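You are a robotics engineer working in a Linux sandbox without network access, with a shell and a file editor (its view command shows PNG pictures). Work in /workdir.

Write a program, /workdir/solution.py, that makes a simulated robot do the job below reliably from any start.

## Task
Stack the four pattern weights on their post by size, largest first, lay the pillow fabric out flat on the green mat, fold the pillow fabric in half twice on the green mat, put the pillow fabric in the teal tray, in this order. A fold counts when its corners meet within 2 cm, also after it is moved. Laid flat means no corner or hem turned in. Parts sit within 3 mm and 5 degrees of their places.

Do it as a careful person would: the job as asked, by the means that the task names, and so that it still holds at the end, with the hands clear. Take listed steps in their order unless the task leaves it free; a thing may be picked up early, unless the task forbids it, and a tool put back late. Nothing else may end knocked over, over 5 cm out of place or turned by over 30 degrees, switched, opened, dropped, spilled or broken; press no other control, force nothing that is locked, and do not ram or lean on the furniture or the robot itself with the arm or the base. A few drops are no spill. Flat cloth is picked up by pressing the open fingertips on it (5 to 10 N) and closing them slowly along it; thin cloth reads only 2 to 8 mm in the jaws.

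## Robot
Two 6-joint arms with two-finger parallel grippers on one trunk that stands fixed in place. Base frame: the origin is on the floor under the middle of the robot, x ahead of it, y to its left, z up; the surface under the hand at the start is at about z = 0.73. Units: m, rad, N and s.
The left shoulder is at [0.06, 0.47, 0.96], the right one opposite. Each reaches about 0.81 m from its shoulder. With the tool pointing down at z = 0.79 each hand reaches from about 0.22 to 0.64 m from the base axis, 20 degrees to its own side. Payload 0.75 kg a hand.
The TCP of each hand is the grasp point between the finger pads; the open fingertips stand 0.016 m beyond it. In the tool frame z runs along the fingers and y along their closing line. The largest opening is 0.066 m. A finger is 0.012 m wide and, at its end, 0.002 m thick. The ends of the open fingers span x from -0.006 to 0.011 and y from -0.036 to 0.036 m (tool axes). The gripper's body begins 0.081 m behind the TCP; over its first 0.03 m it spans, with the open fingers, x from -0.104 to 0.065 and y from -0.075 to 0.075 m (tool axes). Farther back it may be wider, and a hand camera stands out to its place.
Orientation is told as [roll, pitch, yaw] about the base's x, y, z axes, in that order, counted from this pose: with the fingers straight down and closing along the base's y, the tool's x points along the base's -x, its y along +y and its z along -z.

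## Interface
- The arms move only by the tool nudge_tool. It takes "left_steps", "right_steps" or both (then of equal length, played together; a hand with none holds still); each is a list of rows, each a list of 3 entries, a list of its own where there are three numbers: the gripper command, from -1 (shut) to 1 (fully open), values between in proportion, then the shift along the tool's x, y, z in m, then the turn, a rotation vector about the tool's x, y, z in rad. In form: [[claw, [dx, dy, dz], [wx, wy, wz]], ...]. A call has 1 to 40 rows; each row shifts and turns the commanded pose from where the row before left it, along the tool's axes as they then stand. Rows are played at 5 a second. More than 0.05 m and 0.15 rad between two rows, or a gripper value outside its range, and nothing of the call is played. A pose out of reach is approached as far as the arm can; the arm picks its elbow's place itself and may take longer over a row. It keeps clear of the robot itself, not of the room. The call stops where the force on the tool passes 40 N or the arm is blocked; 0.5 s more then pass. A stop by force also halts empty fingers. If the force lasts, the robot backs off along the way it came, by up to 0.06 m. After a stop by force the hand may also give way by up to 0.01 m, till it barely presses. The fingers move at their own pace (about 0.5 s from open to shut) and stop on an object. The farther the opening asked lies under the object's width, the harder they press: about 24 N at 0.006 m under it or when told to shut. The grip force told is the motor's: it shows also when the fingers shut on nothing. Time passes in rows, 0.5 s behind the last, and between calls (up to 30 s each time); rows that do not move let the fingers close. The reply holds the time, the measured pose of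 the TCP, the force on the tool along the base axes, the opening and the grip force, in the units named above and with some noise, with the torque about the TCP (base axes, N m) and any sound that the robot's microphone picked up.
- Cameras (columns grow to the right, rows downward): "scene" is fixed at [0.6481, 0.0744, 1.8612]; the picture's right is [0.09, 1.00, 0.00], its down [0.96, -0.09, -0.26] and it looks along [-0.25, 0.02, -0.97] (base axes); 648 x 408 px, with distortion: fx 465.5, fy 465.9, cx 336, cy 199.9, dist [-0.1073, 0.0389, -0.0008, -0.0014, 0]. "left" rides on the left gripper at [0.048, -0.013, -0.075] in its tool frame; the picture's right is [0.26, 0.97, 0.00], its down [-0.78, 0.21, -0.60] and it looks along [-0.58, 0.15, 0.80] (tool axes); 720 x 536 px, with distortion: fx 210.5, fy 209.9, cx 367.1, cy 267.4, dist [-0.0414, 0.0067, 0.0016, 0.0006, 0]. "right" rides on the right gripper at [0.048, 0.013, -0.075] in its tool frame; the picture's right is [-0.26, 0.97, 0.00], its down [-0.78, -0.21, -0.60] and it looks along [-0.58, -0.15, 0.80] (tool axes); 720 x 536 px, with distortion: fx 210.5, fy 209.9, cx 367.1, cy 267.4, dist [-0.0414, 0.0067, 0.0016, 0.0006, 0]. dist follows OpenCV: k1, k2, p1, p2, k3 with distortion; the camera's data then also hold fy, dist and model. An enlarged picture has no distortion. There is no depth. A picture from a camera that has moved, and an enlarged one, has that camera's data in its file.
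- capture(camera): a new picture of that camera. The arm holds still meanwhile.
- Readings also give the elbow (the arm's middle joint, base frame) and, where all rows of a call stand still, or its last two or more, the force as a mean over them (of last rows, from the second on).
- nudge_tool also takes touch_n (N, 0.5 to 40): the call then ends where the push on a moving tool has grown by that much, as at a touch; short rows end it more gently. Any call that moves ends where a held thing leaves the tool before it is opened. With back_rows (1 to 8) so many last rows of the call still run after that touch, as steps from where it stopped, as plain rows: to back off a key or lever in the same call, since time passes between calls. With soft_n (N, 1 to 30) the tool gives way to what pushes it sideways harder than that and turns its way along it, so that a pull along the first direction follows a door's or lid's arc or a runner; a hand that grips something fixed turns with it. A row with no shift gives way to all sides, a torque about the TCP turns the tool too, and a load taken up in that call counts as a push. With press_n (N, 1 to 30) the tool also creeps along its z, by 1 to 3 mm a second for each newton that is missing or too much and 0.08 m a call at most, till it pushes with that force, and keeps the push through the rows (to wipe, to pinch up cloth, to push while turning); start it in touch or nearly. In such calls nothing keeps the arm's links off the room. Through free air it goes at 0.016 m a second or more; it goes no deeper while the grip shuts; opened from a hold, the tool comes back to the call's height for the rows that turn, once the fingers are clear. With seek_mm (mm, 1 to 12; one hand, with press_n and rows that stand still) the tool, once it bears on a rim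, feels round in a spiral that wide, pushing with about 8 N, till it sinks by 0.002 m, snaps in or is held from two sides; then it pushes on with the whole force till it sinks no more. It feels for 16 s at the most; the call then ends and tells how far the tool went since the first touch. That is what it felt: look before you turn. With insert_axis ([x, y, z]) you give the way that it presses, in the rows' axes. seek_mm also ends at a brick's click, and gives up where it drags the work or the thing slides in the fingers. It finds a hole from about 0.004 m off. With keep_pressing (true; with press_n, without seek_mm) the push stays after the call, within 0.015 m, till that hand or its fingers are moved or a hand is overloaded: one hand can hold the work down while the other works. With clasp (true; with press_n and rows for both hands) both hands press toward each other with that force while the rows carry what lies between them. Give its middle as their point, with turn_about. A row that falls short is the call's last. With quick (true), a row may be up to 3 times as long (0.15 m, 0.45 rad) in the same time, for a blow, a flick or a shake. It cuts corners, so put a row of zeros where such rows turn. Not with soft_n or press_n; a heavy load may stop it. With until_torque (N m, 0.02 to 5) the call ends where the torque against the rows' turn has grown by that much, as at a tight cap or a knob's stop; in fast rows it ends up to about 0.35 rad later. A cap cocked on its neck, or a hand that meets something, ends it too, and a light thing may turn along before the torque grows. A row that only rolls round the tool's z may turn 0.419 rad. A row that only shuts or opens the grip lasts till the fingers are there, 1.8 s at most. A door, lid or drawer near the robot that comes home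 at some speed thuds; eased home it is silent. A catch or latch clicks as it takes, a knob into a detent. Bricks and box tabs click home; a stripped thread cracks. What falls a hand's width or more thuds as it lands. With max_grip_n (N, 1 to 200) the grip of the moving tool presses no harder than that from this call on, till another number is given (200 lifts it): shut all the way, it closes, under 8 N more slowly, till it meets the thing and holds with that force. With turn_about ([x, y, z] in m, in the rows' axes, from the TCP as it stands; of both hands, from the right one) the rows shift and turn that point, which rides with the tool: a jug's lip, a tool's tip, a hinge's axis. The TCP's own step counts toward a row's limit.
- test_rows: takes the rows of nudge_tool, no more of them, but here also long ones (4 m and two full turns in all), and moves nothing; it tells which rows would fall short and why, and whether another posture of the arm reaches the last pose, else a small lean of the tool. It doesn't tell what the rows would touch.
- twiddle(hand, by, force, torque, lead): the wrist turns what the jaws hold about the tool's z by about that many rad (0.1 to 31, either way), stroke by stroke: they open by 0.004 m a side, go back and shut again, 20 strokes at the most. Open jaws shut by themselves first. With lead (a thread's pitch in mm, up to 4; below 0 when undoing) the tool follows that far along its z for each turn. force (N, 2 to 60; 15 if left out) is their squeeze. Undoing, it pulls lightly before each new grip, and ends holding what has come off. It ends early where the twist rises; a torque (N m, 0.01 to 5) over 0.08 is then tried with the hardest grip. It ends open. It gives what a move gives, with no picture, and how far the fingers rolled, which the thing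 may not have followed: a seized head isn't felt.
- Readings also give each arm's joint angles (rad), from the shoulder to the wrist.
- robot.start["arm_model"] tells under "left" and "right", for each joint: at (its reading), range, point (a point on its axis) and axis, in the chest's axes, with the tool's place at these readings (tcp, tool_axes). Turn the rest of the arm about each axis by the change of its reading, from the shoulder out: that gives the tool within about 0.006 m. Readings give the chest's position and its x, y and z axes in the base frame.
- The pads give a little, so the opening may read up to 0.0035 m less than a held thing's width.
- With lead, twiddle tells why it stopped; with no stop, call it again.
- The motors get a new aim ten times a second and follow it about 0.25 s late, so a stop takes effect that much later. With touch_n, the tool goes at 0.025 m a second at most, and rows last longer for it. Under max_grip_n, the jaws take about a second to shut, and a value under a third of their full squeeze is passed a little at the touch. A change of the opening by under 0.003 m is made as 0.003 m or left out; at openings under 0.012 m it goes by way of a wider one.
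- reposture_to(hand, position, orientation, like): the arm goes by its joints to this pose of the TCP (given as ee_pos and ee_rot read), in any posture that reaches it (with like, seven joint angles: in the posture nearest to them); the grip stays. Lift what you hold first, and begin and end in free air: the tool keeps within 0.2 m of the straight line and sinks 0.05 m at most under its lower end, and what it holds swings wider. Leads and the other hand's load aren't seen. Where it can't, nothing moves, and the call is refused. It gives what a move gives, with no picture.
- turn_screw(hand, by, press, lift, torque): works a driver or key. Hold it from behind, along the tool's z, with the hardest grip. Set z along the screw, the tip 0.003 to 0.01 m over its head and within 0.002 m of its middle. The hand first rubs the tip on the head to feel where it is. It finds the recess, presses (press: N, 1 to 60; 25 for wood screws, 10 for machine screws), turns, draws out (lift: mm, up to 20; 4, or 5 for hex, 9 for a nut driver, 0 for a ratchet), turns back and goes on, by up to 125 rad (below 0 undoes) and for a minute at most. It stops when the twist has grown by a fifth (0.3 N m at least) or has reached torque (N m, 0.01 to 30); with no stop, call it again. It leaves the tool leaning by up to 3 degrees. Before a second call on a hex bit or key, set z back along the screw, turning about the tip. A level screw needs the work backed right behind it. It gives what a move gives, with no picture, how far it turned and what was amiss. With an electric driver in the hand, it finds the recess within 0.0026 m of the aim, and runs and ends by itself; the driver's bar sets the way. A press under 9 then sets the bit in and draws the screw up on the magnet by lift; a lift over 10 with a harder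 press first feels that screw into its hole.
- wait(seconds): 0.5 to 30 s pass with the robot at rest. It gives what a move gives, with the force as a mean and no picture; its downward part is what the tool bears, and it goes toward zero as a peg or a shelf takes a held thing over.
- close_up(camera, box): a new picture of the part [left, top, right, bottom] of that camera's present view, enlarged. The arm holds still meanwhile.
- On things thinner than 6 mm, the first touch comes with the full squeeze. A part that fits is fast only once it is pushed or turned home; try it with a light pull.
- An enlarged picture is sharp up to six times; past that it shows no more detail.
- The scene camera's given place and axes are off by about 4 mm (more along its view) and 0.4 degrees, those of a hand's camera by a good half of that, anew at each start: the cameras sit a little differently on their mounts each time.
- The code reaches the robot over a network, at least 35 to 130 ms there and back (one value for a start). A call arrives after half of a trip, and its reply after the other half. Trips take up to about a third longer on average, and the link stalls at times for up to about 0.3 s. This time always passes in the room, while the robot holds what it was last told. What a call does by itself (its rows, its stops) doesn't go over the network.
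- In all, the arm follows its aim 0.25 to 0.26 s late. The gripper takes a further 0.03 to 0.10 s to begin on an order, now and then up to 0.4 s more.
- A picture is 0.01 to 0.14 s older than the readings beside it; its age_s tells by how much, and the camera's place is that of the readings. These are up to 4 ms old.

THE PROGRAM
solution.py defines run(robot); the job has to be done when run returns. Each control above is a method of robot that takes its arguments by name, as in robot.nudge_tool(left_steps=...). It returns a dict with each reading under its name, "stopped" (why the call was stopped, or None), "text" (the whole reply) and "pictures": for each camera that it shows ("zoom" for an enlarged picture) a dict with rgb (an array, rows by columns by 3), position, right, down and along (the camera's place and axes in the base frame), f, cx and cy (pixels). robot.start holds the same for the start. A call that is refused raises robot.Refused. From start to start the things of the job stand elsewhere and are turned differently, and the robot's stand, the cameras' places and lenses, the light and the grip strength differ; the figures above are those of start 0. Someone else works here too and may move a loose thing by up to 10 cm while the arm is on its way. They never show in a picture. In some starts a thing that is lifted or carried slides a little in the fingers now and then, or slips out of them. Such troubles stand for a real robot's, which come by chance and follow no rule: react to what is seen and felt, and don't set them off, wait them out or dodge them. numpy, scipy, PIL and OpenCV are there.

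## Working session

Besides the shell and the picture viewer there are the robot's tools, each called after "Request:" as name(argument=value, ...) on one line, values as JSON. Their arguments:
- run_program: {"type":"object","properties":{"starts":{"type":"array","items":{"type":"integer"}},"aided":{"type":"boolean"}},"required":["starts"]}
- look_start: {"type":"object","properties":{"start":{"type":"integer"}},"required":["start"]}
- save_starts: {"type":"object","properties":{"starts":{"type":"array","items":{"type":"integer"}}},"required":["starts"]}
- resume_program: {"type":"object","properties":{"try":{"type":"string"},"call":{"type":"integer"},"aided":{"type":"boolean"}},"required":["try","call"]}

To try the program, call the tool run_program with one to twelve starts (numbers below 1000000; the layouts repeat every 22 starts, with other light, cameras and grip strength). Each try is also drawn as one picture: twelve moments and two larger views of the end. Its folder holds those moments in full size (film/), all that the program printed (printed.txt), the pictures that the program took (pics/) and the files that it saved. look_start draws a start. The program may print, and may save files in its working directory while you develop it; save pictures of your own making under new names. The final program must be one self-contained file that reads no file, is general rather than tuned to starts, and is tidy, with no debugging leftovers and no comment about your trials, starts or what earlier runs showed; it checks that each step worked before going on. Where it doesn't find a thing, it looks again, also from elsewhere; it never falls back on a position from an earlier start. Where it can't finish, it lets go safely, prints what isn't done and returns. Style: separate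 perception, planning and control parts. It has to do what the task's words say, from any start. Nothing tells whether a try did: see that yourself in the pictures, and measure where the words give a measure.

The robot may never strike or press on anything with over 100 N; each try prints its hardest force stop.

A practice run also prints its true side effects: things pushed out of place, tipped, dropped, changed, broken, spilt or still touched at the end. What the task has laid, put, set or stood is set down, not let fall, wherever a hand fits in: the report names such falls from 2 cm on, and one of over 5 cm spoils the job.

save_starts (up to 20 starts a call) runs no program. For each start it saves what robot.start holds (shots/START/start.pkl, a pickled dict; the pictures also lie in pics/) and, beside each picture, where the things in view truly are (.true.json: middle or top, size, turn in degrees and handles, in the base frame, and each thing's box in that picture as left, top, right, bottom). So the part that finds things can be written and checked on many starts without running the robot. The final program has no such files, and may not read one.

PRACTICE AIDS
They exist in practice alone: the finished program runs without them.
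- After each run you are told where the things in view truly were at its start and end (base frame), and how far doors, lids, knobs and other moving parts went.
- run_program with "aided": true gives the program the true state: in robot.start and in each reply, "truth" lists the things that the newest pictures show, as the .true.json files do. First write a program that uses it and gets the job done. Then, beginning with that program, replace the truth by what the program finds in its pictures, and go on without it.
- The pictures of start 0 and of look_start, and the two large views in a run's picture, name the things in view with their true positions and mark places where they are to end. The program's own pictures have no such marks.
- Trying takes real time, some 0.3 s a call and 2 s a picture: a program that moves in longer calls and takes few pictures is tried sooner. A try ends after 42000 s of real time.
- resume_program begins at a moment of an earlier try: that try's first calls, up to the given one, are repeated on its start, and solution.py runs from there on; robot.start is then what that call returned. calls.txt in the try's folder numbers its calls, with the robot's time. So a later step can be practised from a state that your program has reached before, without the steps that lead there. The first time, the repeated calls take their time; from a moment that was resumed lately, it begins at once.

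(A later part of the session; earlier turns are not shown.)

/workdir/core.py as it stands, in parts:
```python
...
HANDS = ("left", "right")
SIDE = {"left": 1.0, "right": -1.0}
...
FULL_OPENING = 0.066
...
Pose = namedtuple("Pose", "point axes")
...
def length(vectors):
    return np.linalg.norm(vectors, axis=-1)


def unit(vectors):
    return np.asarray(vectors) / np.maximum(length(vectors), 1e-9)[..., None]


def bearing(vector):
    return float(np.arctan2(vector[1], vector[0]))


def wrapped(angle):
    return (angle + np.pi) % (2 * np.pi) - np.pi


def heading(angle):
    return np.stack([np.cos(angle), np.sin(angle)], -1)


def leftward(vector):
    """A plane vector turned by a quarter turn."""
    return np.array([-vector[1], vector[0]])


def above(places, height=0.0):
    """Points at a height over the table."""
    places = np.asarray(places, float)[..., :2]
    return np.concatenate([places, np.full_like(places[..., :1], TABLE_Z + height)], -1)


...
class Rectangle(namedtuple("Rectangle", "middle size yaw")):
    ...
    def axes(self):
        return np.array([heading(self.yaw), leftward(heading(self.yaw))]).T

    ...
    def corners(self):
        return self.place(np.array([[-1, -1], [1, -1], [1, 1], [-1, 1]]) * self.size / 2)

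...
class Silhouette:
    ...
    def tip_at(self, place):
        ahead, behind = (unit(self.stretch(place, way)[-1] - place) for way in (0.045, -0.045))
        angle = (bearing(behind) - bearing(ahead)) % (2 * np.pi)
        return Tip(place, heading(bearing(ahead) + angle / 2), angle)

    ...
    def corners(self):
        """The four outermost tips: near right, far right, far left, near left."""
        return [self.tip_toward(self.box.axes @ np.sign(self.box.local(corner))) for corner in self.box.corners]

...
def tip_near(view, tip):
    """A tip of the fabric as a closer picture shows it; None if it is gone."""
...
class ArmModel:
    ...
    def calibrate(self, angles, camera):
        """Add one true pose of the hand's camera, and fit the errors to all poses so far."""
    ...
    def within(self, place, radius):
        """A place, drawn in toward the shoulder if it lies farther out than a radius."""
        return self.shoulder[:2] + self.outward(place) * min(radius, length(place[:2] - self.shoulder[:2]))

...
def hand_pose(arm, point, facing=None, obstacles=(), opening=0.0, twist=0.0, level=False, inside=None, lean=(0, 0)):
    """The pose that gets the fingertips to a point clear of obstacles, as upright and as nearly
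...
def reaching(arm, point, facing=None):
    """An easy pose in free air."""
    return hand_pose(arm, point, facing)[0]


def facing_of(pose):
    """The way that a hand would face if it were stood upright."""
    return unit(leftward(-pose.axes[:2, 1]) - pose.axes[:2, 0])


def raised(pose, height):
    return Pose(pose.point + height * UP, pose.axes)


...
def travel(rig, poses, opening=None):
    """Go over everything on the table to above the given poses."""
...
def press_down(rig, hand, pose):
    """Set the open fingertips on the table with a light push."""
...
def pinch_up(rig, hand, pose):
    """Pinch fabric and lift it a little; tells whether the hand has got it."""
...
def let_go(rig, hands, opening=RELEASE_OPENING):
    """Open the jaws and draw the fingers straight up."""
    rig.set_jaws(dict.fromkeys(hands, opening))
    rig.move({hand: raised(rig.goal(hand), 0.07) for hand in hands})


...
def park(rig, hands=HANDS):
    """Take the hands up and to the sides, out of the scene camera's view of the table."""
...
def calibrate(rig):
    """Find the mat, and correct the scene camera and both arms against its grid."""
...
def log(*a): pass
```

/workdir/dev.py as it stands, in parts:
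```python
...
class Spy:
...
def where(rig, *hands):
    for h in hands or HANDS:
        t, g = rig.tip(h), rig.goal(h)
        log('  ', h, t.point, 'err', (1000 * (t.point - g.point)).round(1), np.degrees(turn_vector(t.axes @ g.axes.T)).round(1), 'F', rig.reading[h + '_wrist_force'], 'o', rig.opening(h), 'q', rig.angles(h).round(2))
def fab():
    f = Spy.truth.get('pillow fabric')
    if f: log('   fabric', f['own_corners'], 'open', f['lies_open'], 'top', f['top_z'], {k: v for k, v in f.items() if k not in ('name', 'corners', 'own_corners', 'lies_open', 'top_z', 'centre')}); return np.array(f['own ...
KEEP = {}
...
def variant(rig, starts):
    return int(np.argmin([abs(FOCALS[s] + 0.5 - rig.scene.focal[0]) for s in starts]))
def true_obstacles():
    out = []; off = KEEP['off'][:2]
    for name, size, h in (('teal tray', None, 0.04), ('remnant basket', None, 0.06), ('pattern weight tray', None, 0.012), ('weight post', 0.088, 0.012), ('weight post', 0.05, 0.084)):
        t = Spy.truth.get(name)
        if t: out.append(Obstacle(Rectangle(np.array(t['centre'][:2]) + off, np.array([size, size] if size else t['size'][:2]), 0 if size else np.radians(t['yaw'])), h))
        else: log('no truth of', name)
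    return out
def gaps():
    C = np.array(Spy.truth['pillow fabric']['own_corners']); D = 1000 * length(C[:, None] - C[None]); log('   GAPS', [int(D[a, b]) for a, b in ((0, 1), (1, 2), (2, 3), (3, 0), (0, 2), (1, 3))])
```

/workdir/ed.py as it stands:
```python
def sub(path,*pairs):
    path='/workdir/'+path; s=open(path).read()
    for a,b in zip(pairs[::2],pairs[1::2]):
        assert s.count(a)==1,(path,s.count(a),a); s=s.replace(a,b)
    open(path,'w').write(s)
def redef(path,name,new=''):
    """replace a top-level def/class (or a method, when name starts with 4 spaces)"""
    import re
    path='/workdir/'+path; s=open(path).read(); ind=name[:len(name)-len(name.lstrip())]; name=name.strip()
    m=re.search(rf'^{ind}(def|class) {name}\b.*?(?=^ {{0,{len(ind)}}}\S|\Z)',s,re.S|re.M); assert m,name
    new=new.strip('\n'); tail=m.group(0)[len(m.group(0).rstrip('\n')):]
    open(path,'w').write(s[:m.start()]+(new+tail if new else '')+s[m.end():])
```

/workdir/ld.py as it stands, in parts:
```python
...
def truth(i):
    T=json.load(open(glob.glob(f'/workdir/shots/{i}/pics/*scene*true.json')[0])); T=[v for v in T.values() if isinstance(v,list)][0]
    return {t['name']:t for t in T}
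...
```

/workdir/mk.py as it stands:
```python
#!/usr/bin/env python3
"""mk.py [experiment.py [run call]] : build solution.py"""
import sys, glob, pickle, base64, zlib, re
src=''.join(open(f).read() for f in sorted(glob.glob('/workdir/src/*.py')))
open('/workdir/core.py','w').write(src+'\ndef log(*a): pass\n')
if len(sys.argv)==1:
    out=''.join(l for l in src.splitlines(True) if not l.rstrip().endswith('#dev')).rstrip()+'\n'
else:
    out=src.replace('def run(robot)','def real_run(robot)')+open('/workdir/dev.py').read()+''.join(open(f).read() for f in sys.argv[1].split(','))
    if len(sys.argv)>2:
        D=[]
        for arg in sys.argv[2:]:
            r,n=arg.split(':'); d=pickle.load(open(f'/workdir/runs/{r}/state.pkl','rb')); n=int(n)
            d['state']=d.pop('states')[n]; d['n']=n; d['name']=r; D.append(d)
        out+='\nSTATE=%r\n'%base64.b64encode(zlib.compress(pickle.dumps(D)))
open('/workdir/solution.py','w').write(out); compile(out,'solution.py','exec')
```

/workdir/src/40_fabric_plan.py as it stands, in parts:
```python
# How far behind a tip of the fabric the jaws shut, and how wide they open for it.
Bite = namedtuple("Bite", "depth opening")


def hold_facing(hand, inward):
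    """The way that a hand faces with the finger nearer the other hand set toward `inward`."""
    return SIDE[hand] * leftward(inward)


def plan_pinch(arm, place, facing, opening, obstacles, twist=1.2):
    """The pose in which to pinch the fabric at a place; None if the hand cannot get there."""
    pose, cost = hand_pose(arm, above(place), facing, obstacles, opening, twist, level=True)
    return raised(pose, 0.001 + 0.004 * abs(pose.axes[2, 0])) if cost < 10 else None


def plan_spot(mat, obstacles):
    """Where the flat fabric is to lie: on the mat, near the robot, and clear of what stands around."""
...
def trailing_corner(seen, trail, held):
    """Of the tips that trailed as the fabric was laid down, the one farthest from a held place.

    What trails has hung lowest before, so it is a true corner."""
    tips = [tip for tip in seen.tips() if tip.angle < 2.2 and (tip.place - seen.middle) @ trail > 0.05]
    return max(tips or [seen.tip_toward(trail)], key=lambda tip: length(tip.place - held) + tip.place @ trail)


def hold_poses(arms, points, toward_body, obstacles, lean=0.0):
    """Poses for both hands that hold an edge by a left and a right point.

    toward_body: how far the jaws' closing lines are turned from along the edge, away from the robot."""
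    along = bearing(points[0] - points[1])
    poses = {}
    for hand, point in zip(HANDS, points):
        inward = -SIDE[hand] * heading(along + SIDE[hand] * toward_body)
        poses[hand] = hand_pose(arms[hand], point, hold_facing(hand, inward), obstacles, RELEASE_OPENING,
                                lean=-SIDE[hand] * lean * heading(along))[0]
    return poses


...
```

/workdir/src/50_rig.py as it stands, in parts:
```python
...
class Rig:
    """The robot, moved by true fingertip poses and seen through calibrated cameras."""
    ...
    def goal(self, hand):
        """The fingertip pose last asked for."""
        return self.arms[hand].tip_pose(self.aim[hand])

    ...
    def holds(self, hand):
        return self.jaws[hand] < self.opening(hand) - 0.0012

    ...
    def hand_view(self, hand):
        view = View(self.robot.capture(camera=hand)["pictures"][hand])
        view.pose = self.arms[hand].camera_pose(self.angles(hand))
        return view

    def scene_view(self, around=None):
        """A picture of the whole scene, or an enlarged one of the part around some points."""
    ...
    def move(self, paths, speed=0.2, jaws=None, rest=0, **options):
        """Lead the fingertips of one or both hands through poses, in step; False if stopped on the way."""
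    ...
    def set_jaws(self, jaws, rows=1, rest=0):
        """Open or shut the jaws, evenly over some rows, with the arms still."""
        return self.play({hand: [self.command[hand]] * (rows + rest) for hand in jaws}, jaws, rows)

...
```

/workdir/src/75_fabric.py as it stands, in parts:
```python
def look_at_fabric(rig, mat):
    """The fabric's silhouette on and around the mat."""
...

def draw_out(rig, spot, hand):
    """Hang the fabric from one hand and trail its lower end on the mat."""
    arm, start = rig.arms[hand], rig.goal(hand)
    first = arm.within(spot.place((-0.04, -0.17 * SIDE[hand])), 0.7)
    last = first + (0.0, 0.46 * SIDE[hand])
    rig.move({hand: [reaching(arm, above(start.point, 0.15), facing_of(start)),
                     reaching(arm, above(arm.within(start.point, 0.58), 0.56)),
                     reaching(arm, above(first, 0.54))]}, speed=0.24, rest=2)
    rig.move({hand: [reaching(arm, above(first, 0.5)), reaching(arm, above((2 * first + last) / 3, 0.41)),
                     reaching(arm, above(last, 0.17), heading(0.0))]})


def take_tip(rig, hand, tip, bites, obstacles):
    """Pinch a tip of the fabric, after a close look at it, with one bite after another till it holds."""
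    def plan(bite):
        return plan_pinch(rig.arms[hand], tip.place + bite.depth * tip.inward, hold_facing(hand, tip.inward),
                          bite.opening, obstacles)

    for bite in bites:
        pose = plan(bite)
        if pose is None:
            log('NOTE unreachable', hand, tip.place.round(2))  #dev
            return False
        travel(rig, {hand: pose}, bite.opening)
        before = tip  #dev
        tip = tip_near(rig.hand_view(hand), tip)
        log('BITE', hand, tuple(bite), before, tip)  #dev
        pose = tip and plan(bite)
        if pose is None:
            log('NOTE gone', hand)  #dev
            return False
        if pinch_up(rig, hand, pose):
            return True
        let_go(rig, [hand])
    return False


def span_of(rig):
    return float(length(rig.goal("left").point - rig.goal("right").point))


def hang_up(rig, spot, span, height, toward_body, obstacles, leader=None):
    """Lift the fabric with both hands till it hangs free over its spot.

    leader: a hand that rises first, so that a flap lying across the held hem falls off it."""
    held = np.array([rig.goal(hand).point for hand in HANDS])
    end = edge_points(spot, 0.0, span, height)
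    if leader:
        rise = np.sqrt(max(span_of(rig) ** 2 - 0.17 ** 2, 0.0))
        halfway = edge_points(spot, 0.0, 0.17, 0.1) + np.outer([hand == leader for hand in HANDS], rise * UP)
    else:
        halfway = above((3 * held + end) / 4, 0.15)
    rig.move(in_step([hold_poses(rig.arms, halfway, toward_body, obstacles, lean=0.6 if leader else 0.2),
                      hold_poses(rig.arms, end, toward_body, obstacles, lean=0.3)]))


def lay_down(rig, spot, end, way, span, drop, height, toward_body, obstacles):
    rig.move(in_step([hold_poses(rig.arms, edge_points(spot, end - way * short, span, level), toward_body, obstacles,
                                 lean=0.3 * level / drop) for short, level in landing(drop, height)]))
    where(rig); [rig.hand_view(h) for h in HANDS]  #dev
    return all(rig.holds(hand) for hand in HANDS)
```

View /workdir/tmp/b.png

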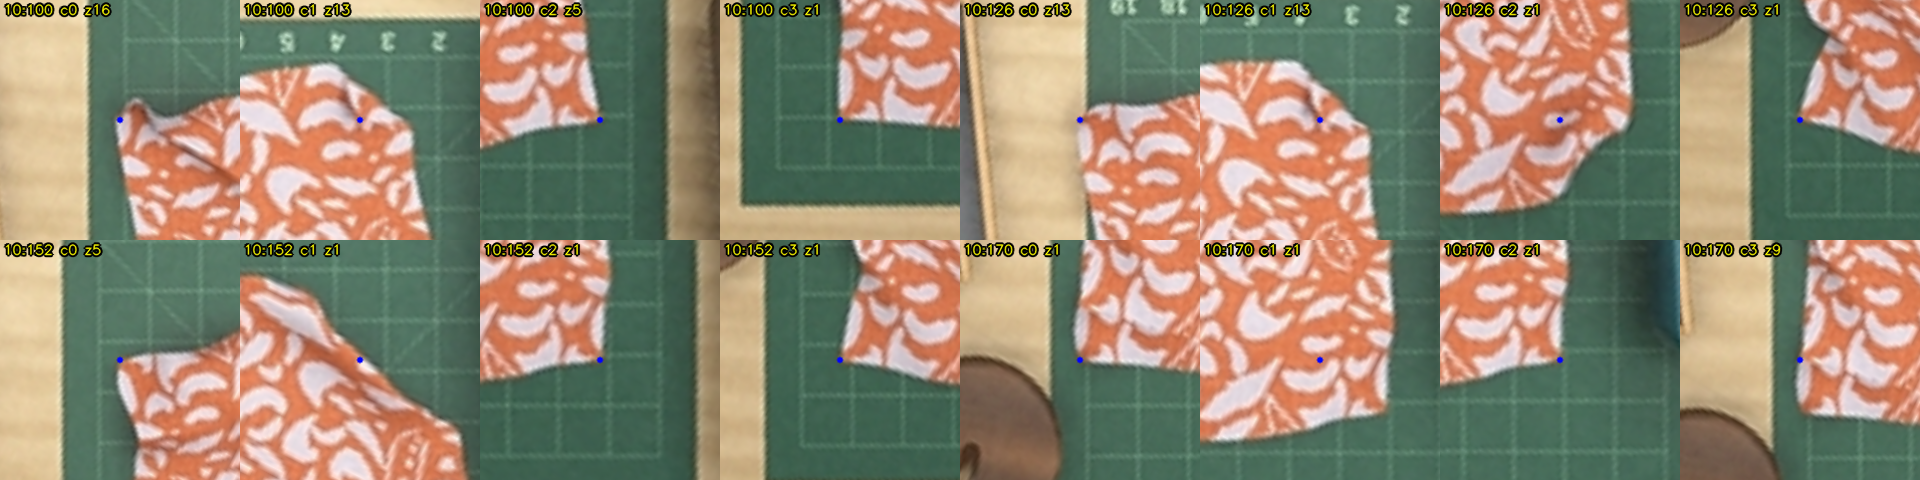

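View /workdir/tmp/a.png

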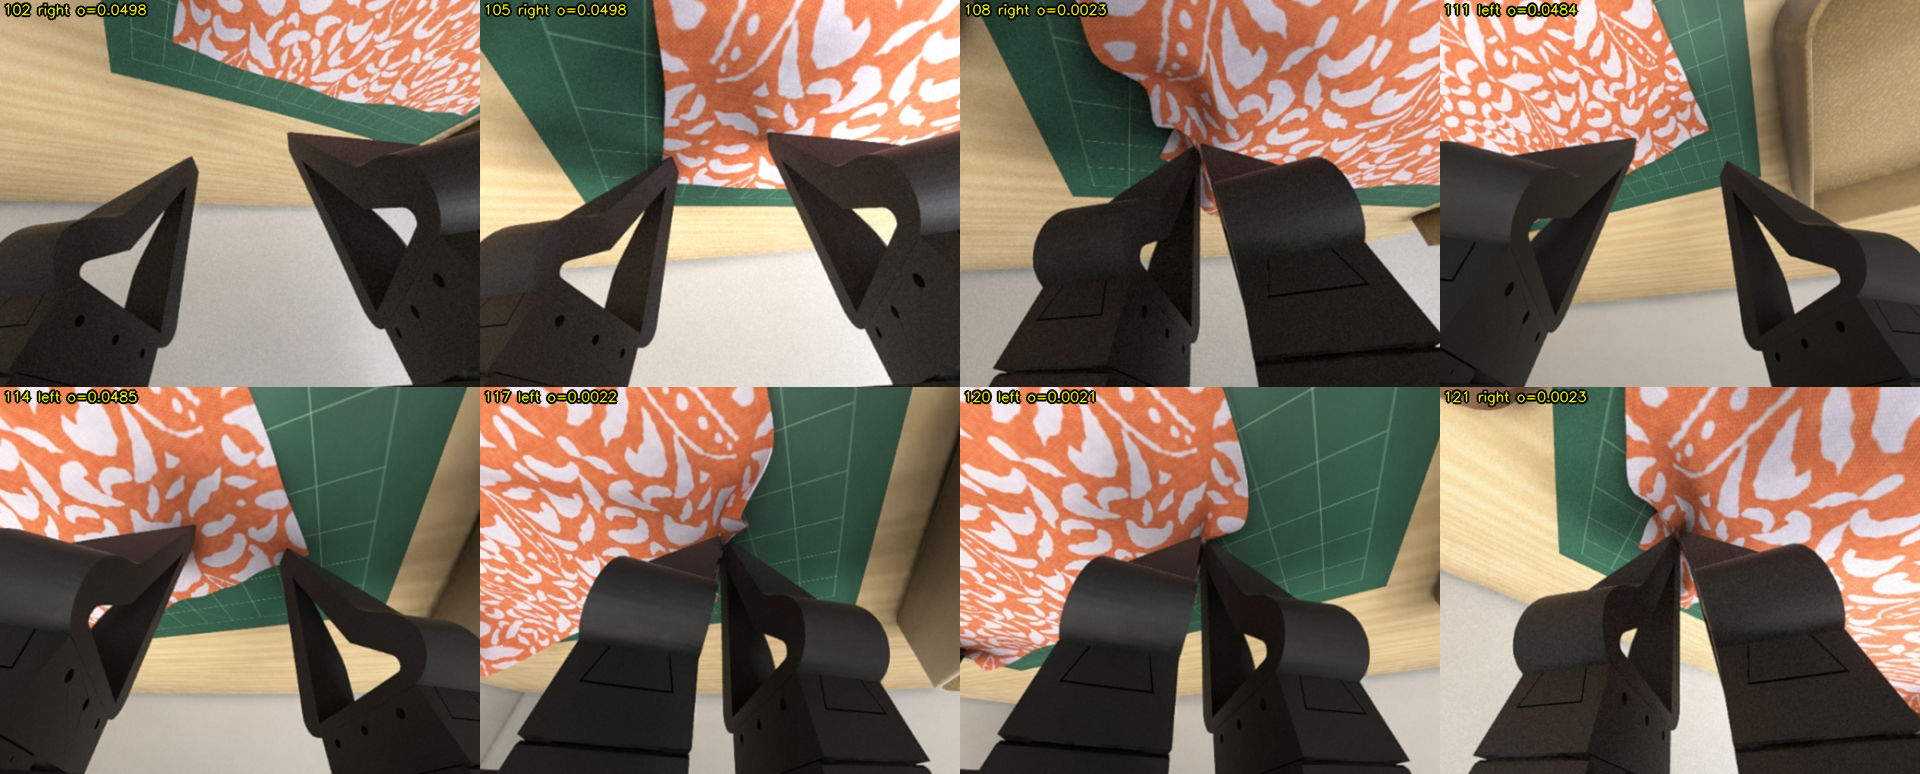

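```bash
cd /workdir; python - <<'E'
from ed import *
sub('src/40_fabric_plan.py','''# How far behind a tip of the fabric the jaws shut, and how wide they open for it.
Bite = namedtuple("Bite", "depth opening")''','''# How far behind a tip of the fabric the jaws shut, how wide they open for it, how far to the left
# of the tip's middle line they shut, and the angle from that line to the pleat that they raise.
Bite = namedtuple("Bite", "depth opening aside slant", defaults=(0.0, 0.0))''')
redef('src/40_fabric_plan.py','hold_facing','''
def plan_bite(arm, tip, bite, later, obstacles):
    """The pose in which to pinch a tip whose middle line will later be turned to another bearing."""
    place = tip.place + bite.depth * tip.inward + bite.aside * leftward(tip.inward)
    outward = bearing(arm.outward(place))
    swing = wrapped(later - bearing(tip.inward))
    twist = min((wrapped(bearing(tip.inward) + bite.slant + half - outward) for half in (0, np.pi)),
                key=lambda option: max(abs(option), abs(option + swing)))
    return plan_pinch(arm, place, heading(outward + twist), bite.opening, obstacles)
''')
redef('src/40_fabric_plan.py','hold_poses','''
def hold_poses(arms, grips, points, toward_body, obstacles, lean=0.0):
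    """Poses for both hands that hold an edge by a left and a right point.

    grips: each hand's facing, counted from the middle line of the tip that it holds.
    toward_body: how far these lines are turned from along the edge, away from the robot."""
    along = bearing(points[0] - points[1])
    poses = {}
    for hand, point in zip(HANDS, points):
        outward = bearing(arms[hand].outward(point))
        inward = bearing(-SIDE[hand] * heading(along + SIDE[hand] * toward_body))
        facing = heading(outward + np.clip(wrapped(inward + grips[hand] - outward), -2.4, 2.4))
        poses[hand] = hand_pose(arms[hand], point, facing, obstacles, FULL_OPENING, 0.3,
                                lean=-SIDE[hand] * lean * heading(along))[0]
    return poses
''')
redef('src/75_fabric.py','draw_out','''
def draw_out(rig, spot, hand):
    """Hang the fabric from one hand and trail its lower end on the mat."""
    arm, start = rig.arms[hand], rig.goal(hand)
    first = arm.within(np.array([spot.middle[0] - 0.04, -0.15 * SIDE[hand]]), 0.7)
    last = first + (0.0, 0.37 * SIDE[hand])
    rig.move({hand: [reaching(arm, above(start.point, 0.15), facing_of(start)),
                     reaching(arm, above(arm.within(start.point, 0.58), 0.56)),
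                     reaching(arm, above(first, 0.55))]}, speed=0.24, rest=2)
    rig.move({hand: [reaching(arm, above(first, 0.48)), reaching(arm, above((2 * first + last) / 3, 0.37)),
                     reaching(arm, above(last, 0.16))]})
''')
redef('src/75_fabric.py','take_tip','''
GRIPS = {}


def take_tip(rig, hand, tip, bites, later, obstacles):
    """Pinch a tip of the fabric, after a close look at it, with one bite after another till it holds."""
    for bite in bites:
        pose = plan_bite(rig.arms[hand], tip, bite, later, obstacles)
        if pose is None:
            log('NOTE unreachable', hand, tip.place.round(2))  #dev
            return False
        travel(rig, {hand: pose}, bite.opening)
        before = tip  #dev
        tip = tip_near(rig.hand_view(hand), tip) or tip
        log('BITE', hand, tuple(bite), before, tip)  #dev
        pose = plan_bite(rig.arms[hand], tip, bite, later, obstacles) or pose
        if pinch_up(rig, hand, pose):
            GRIPS[hand] = bearing(facing_of(pose)) - bearing(tip.inward)
            return True
        let_go(rig, [hand])
    return False
''')
s=open('src/75_fabric.py').read().replace('hold_poses(rig.arms, ','hold_poses(rig.arms, GRIPS, ')
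s+='''def draw_taut(rig, limit):
    """Part the hands bit by bit till the fabric holds them back; tells the span at which it is just taut."""
    def lag():
        return span_of(rig) - length(rig.tip("left").point - rig.tip("right").point)

    def part(by):
        step = unit(rig.goal("left").point - rig.goal("right").point) * by / 2
        rig.move({hand: Pose(rig.goal(hand).point + SIDE[hand] * step, rig.goal(hand).axes) for hand in HANDS})

    lags = []
    while span_of(rig) < limit and (len(lags) < 2 or lags[-1] < min(lags) + 0.006):
        part(0.014)
        lags.append(lag())
    log('lags', np.array(lags) * 1000)  #dev
    part(-max(lag(), 0) - 0.004)
    return span_of(rig)


'''
open('src/75_fabric.py','w').write(s)
E
cat > xb.py <<'E'
Q=np.pi/4
def held_corners(rig):
    C=np.array(Spy.truth['pillow fabric']['own_corners'])+KEEP['off']
    return ' '.join(f"{h[0]}{np.argmin(d)}:{1000*d.min():.0f}" for h in HANDS for d in [length(C-rig.tip(h).point)])
def sweep(rig,dirs,opening,dist,rise=0.0):
    rig.set_jaws(dict.fromkeys(dirs,opening))
    P={h:Pose(rig.goal(h).point+np.r_[dist*unit(d),rise],rig.goal(h).axes) for h,d in dirs.items()}
    rig.move({h:[p,raised(p,0.07)] for h,p in P.items()},speed=0.1)
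def begin(robot,insets=(0.05,0.06,0.08)):
    rig=Rig(robot); mat=calibrate(rig); v=variant(rig,STARTS)
    park(rig); rig.scene_view()
    off=np.r_[mat.middle-Spy.truth['green mat']['top'][:2],0]; KEEP['off']=off
    rig.scene_view(above(np.array([[0.25,0.15],[0.8,0.6]])))
    obstacles=true_obstacles(); spot=plan_spot(mat,obstacles); log(spot,'variant',v)
    L=rig.arms['left']; C=fab()+off
    d=unit((C.mean(0)-C[2])[:2])
    for inset in insets:
        P=hand_pose(L,above(C[2][:2]+inset*d,0.006),d,twist=1.5,level=True)[0]
        travel(rig,{'left':P},0.04); rig.move({'left':P},speed=0.12); rig.set_jaws({'left':0}); where(rig,'left')
        if rig.holds('left'): break
    GRIPS['left']=0.8
    return rig,mat,v,obstacles,spot
def stretch(rig,limit):
    s=draw_taut(rig,limit); rig.hand_view('left'); rig.hand_view('right'); fab(); log('NOTE',round(s,3),held_corners(rig)); return s
def later(h,tb): return -SIDE[h]*2*Q+SIDE[h]*tb
E
cat > e11.py <<'E'
STARTS=[0,1,2,3,4,5,6,7,10,13,16,18]
def fine(v,h,way):
    s=SIDE[h]*way   # the long hem lies to the left (+) of the middle line
    def A(along,into,o): return Bite((along+into)*0.707,o,s*(along-into)*0.707,-s*Q)
    return [A(0.045,0.015,0.05),A(0.033,0.012,0.048),Bite(0.03,0.046),Bite(0.05,0.05,0,2*Q)][v%4],[0.015,0.012,0.025,0.05][v%4]
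def release(rig,kind,spot,way):
    ahead,across=spot.axes.T
    if kind:
        for h in HANDS:
            g=rig.goal(h); P=plan_pinch(rig.arms[h],g.point,facing_of(g),0.06,(),0.6) or Pose(above(g.point,0.004),g.axes)
            press_down(rig,h,P)
    rig.set_jaws(dict.fromkeys(HANDS,0.056),rows=5)
    if kind==2: sweep(rig,{h:SIDE[h]*across+0.5*way*ahead for h in HANDS},0.056,0.012)
    else: let_go(rig,HANDS,0.056)
def spread(robot):
    rig,mat,v,obstacles,spot=begin(robot); ahead,across=spot.axes.T
    rough=[Bite(0.028,0.046),Bite(0.036,0.054),Bite(0.045,0.06)]
    hand,other='left','right'
    for k in range(2):
        draw_out(rig,spot,hand); seen=look_at_fabric(rig,mat)
        tip=seen.tip_at(seen.rim[np.argmax(length(seen.rim-rig.goal(hand).point[:2]))])
        assert take_tip(rig,other,tip,rough,later(other,0),obstacles)
        if k==0:
            g=rig.goal(hand); rig.move({hand:reaching(rig.arms[hand],above(spot.place((0.0,0.16)),0.09)),other:reaching(rig.arms[other],above(spot.place((-0.04,-0.17)),0.15),facing_of(rig.goal(other)))})
            let_go(rig,[hand]); park(rig,[hand])
        hand,other=other,hand
    hang_up(rig,spot,0.36,0.36,0,obstacles); s=stretch(rig,0.47)
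    lay_down(rig,spot,-0.11,-1,s,0.26,0.05,0,obstacles)
    look_at_fabric(rig,mat)
    let_go(rig,['left']); park(rig,['left']); seen=look_at_fabric(rig,mat)
    assert take_tip(rig,'left',trailing_corner(seen,ahead,rig.goal('right').point[:2]),rough,later('left',-Q),obstacles)
    hang_up(rig,spot,min(span_of(rig)-0.03,0.35),0.38,-Q,obstacles,'left'); s=stretch(rig,0.44)
    lay_down(rig,spot,0.13,1,s,0.295,0.015,-Q,obstacles)
    release(rig,0,spot,1); park(rig); seen=look_at_fabric(rig,mat); gaps()
    for way in (-1,1):
        if seen.area<0.09: return
        c=seen.corners()
        for h,tip in zip(HANDS[::-1],c[1:3] if way>0 else c[::3]):
            bite,inset=fine(v,h,way)
            assert take_tip(rig,h,tip,[bite]+rough[1:],later(h,-way*Q),obstacles)
            if h=='right': rig.move({h:Pose(rig.goal(h).point+[0,0.03,0],rig.goal(h).axes)})
        hang_up(rig,spot,span_of(rig)-0.045,0.36,-way*Q,obstacles); s=stretch(rig,0.43)
        assert all(map(rig.holds,HANDS))
        lay_down(rig,spot,way*(0.155-inset),way,s,0.315-inset,0.012,-way*Q,obstacles)
        release(rig,v//4,spot,way); park(rig); seen=look_at_fabric(rig,mat); gaps()
def main(robot): spread(robot)
E
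./mk.py xb.py,e11.py
```

```text
(no output)
```

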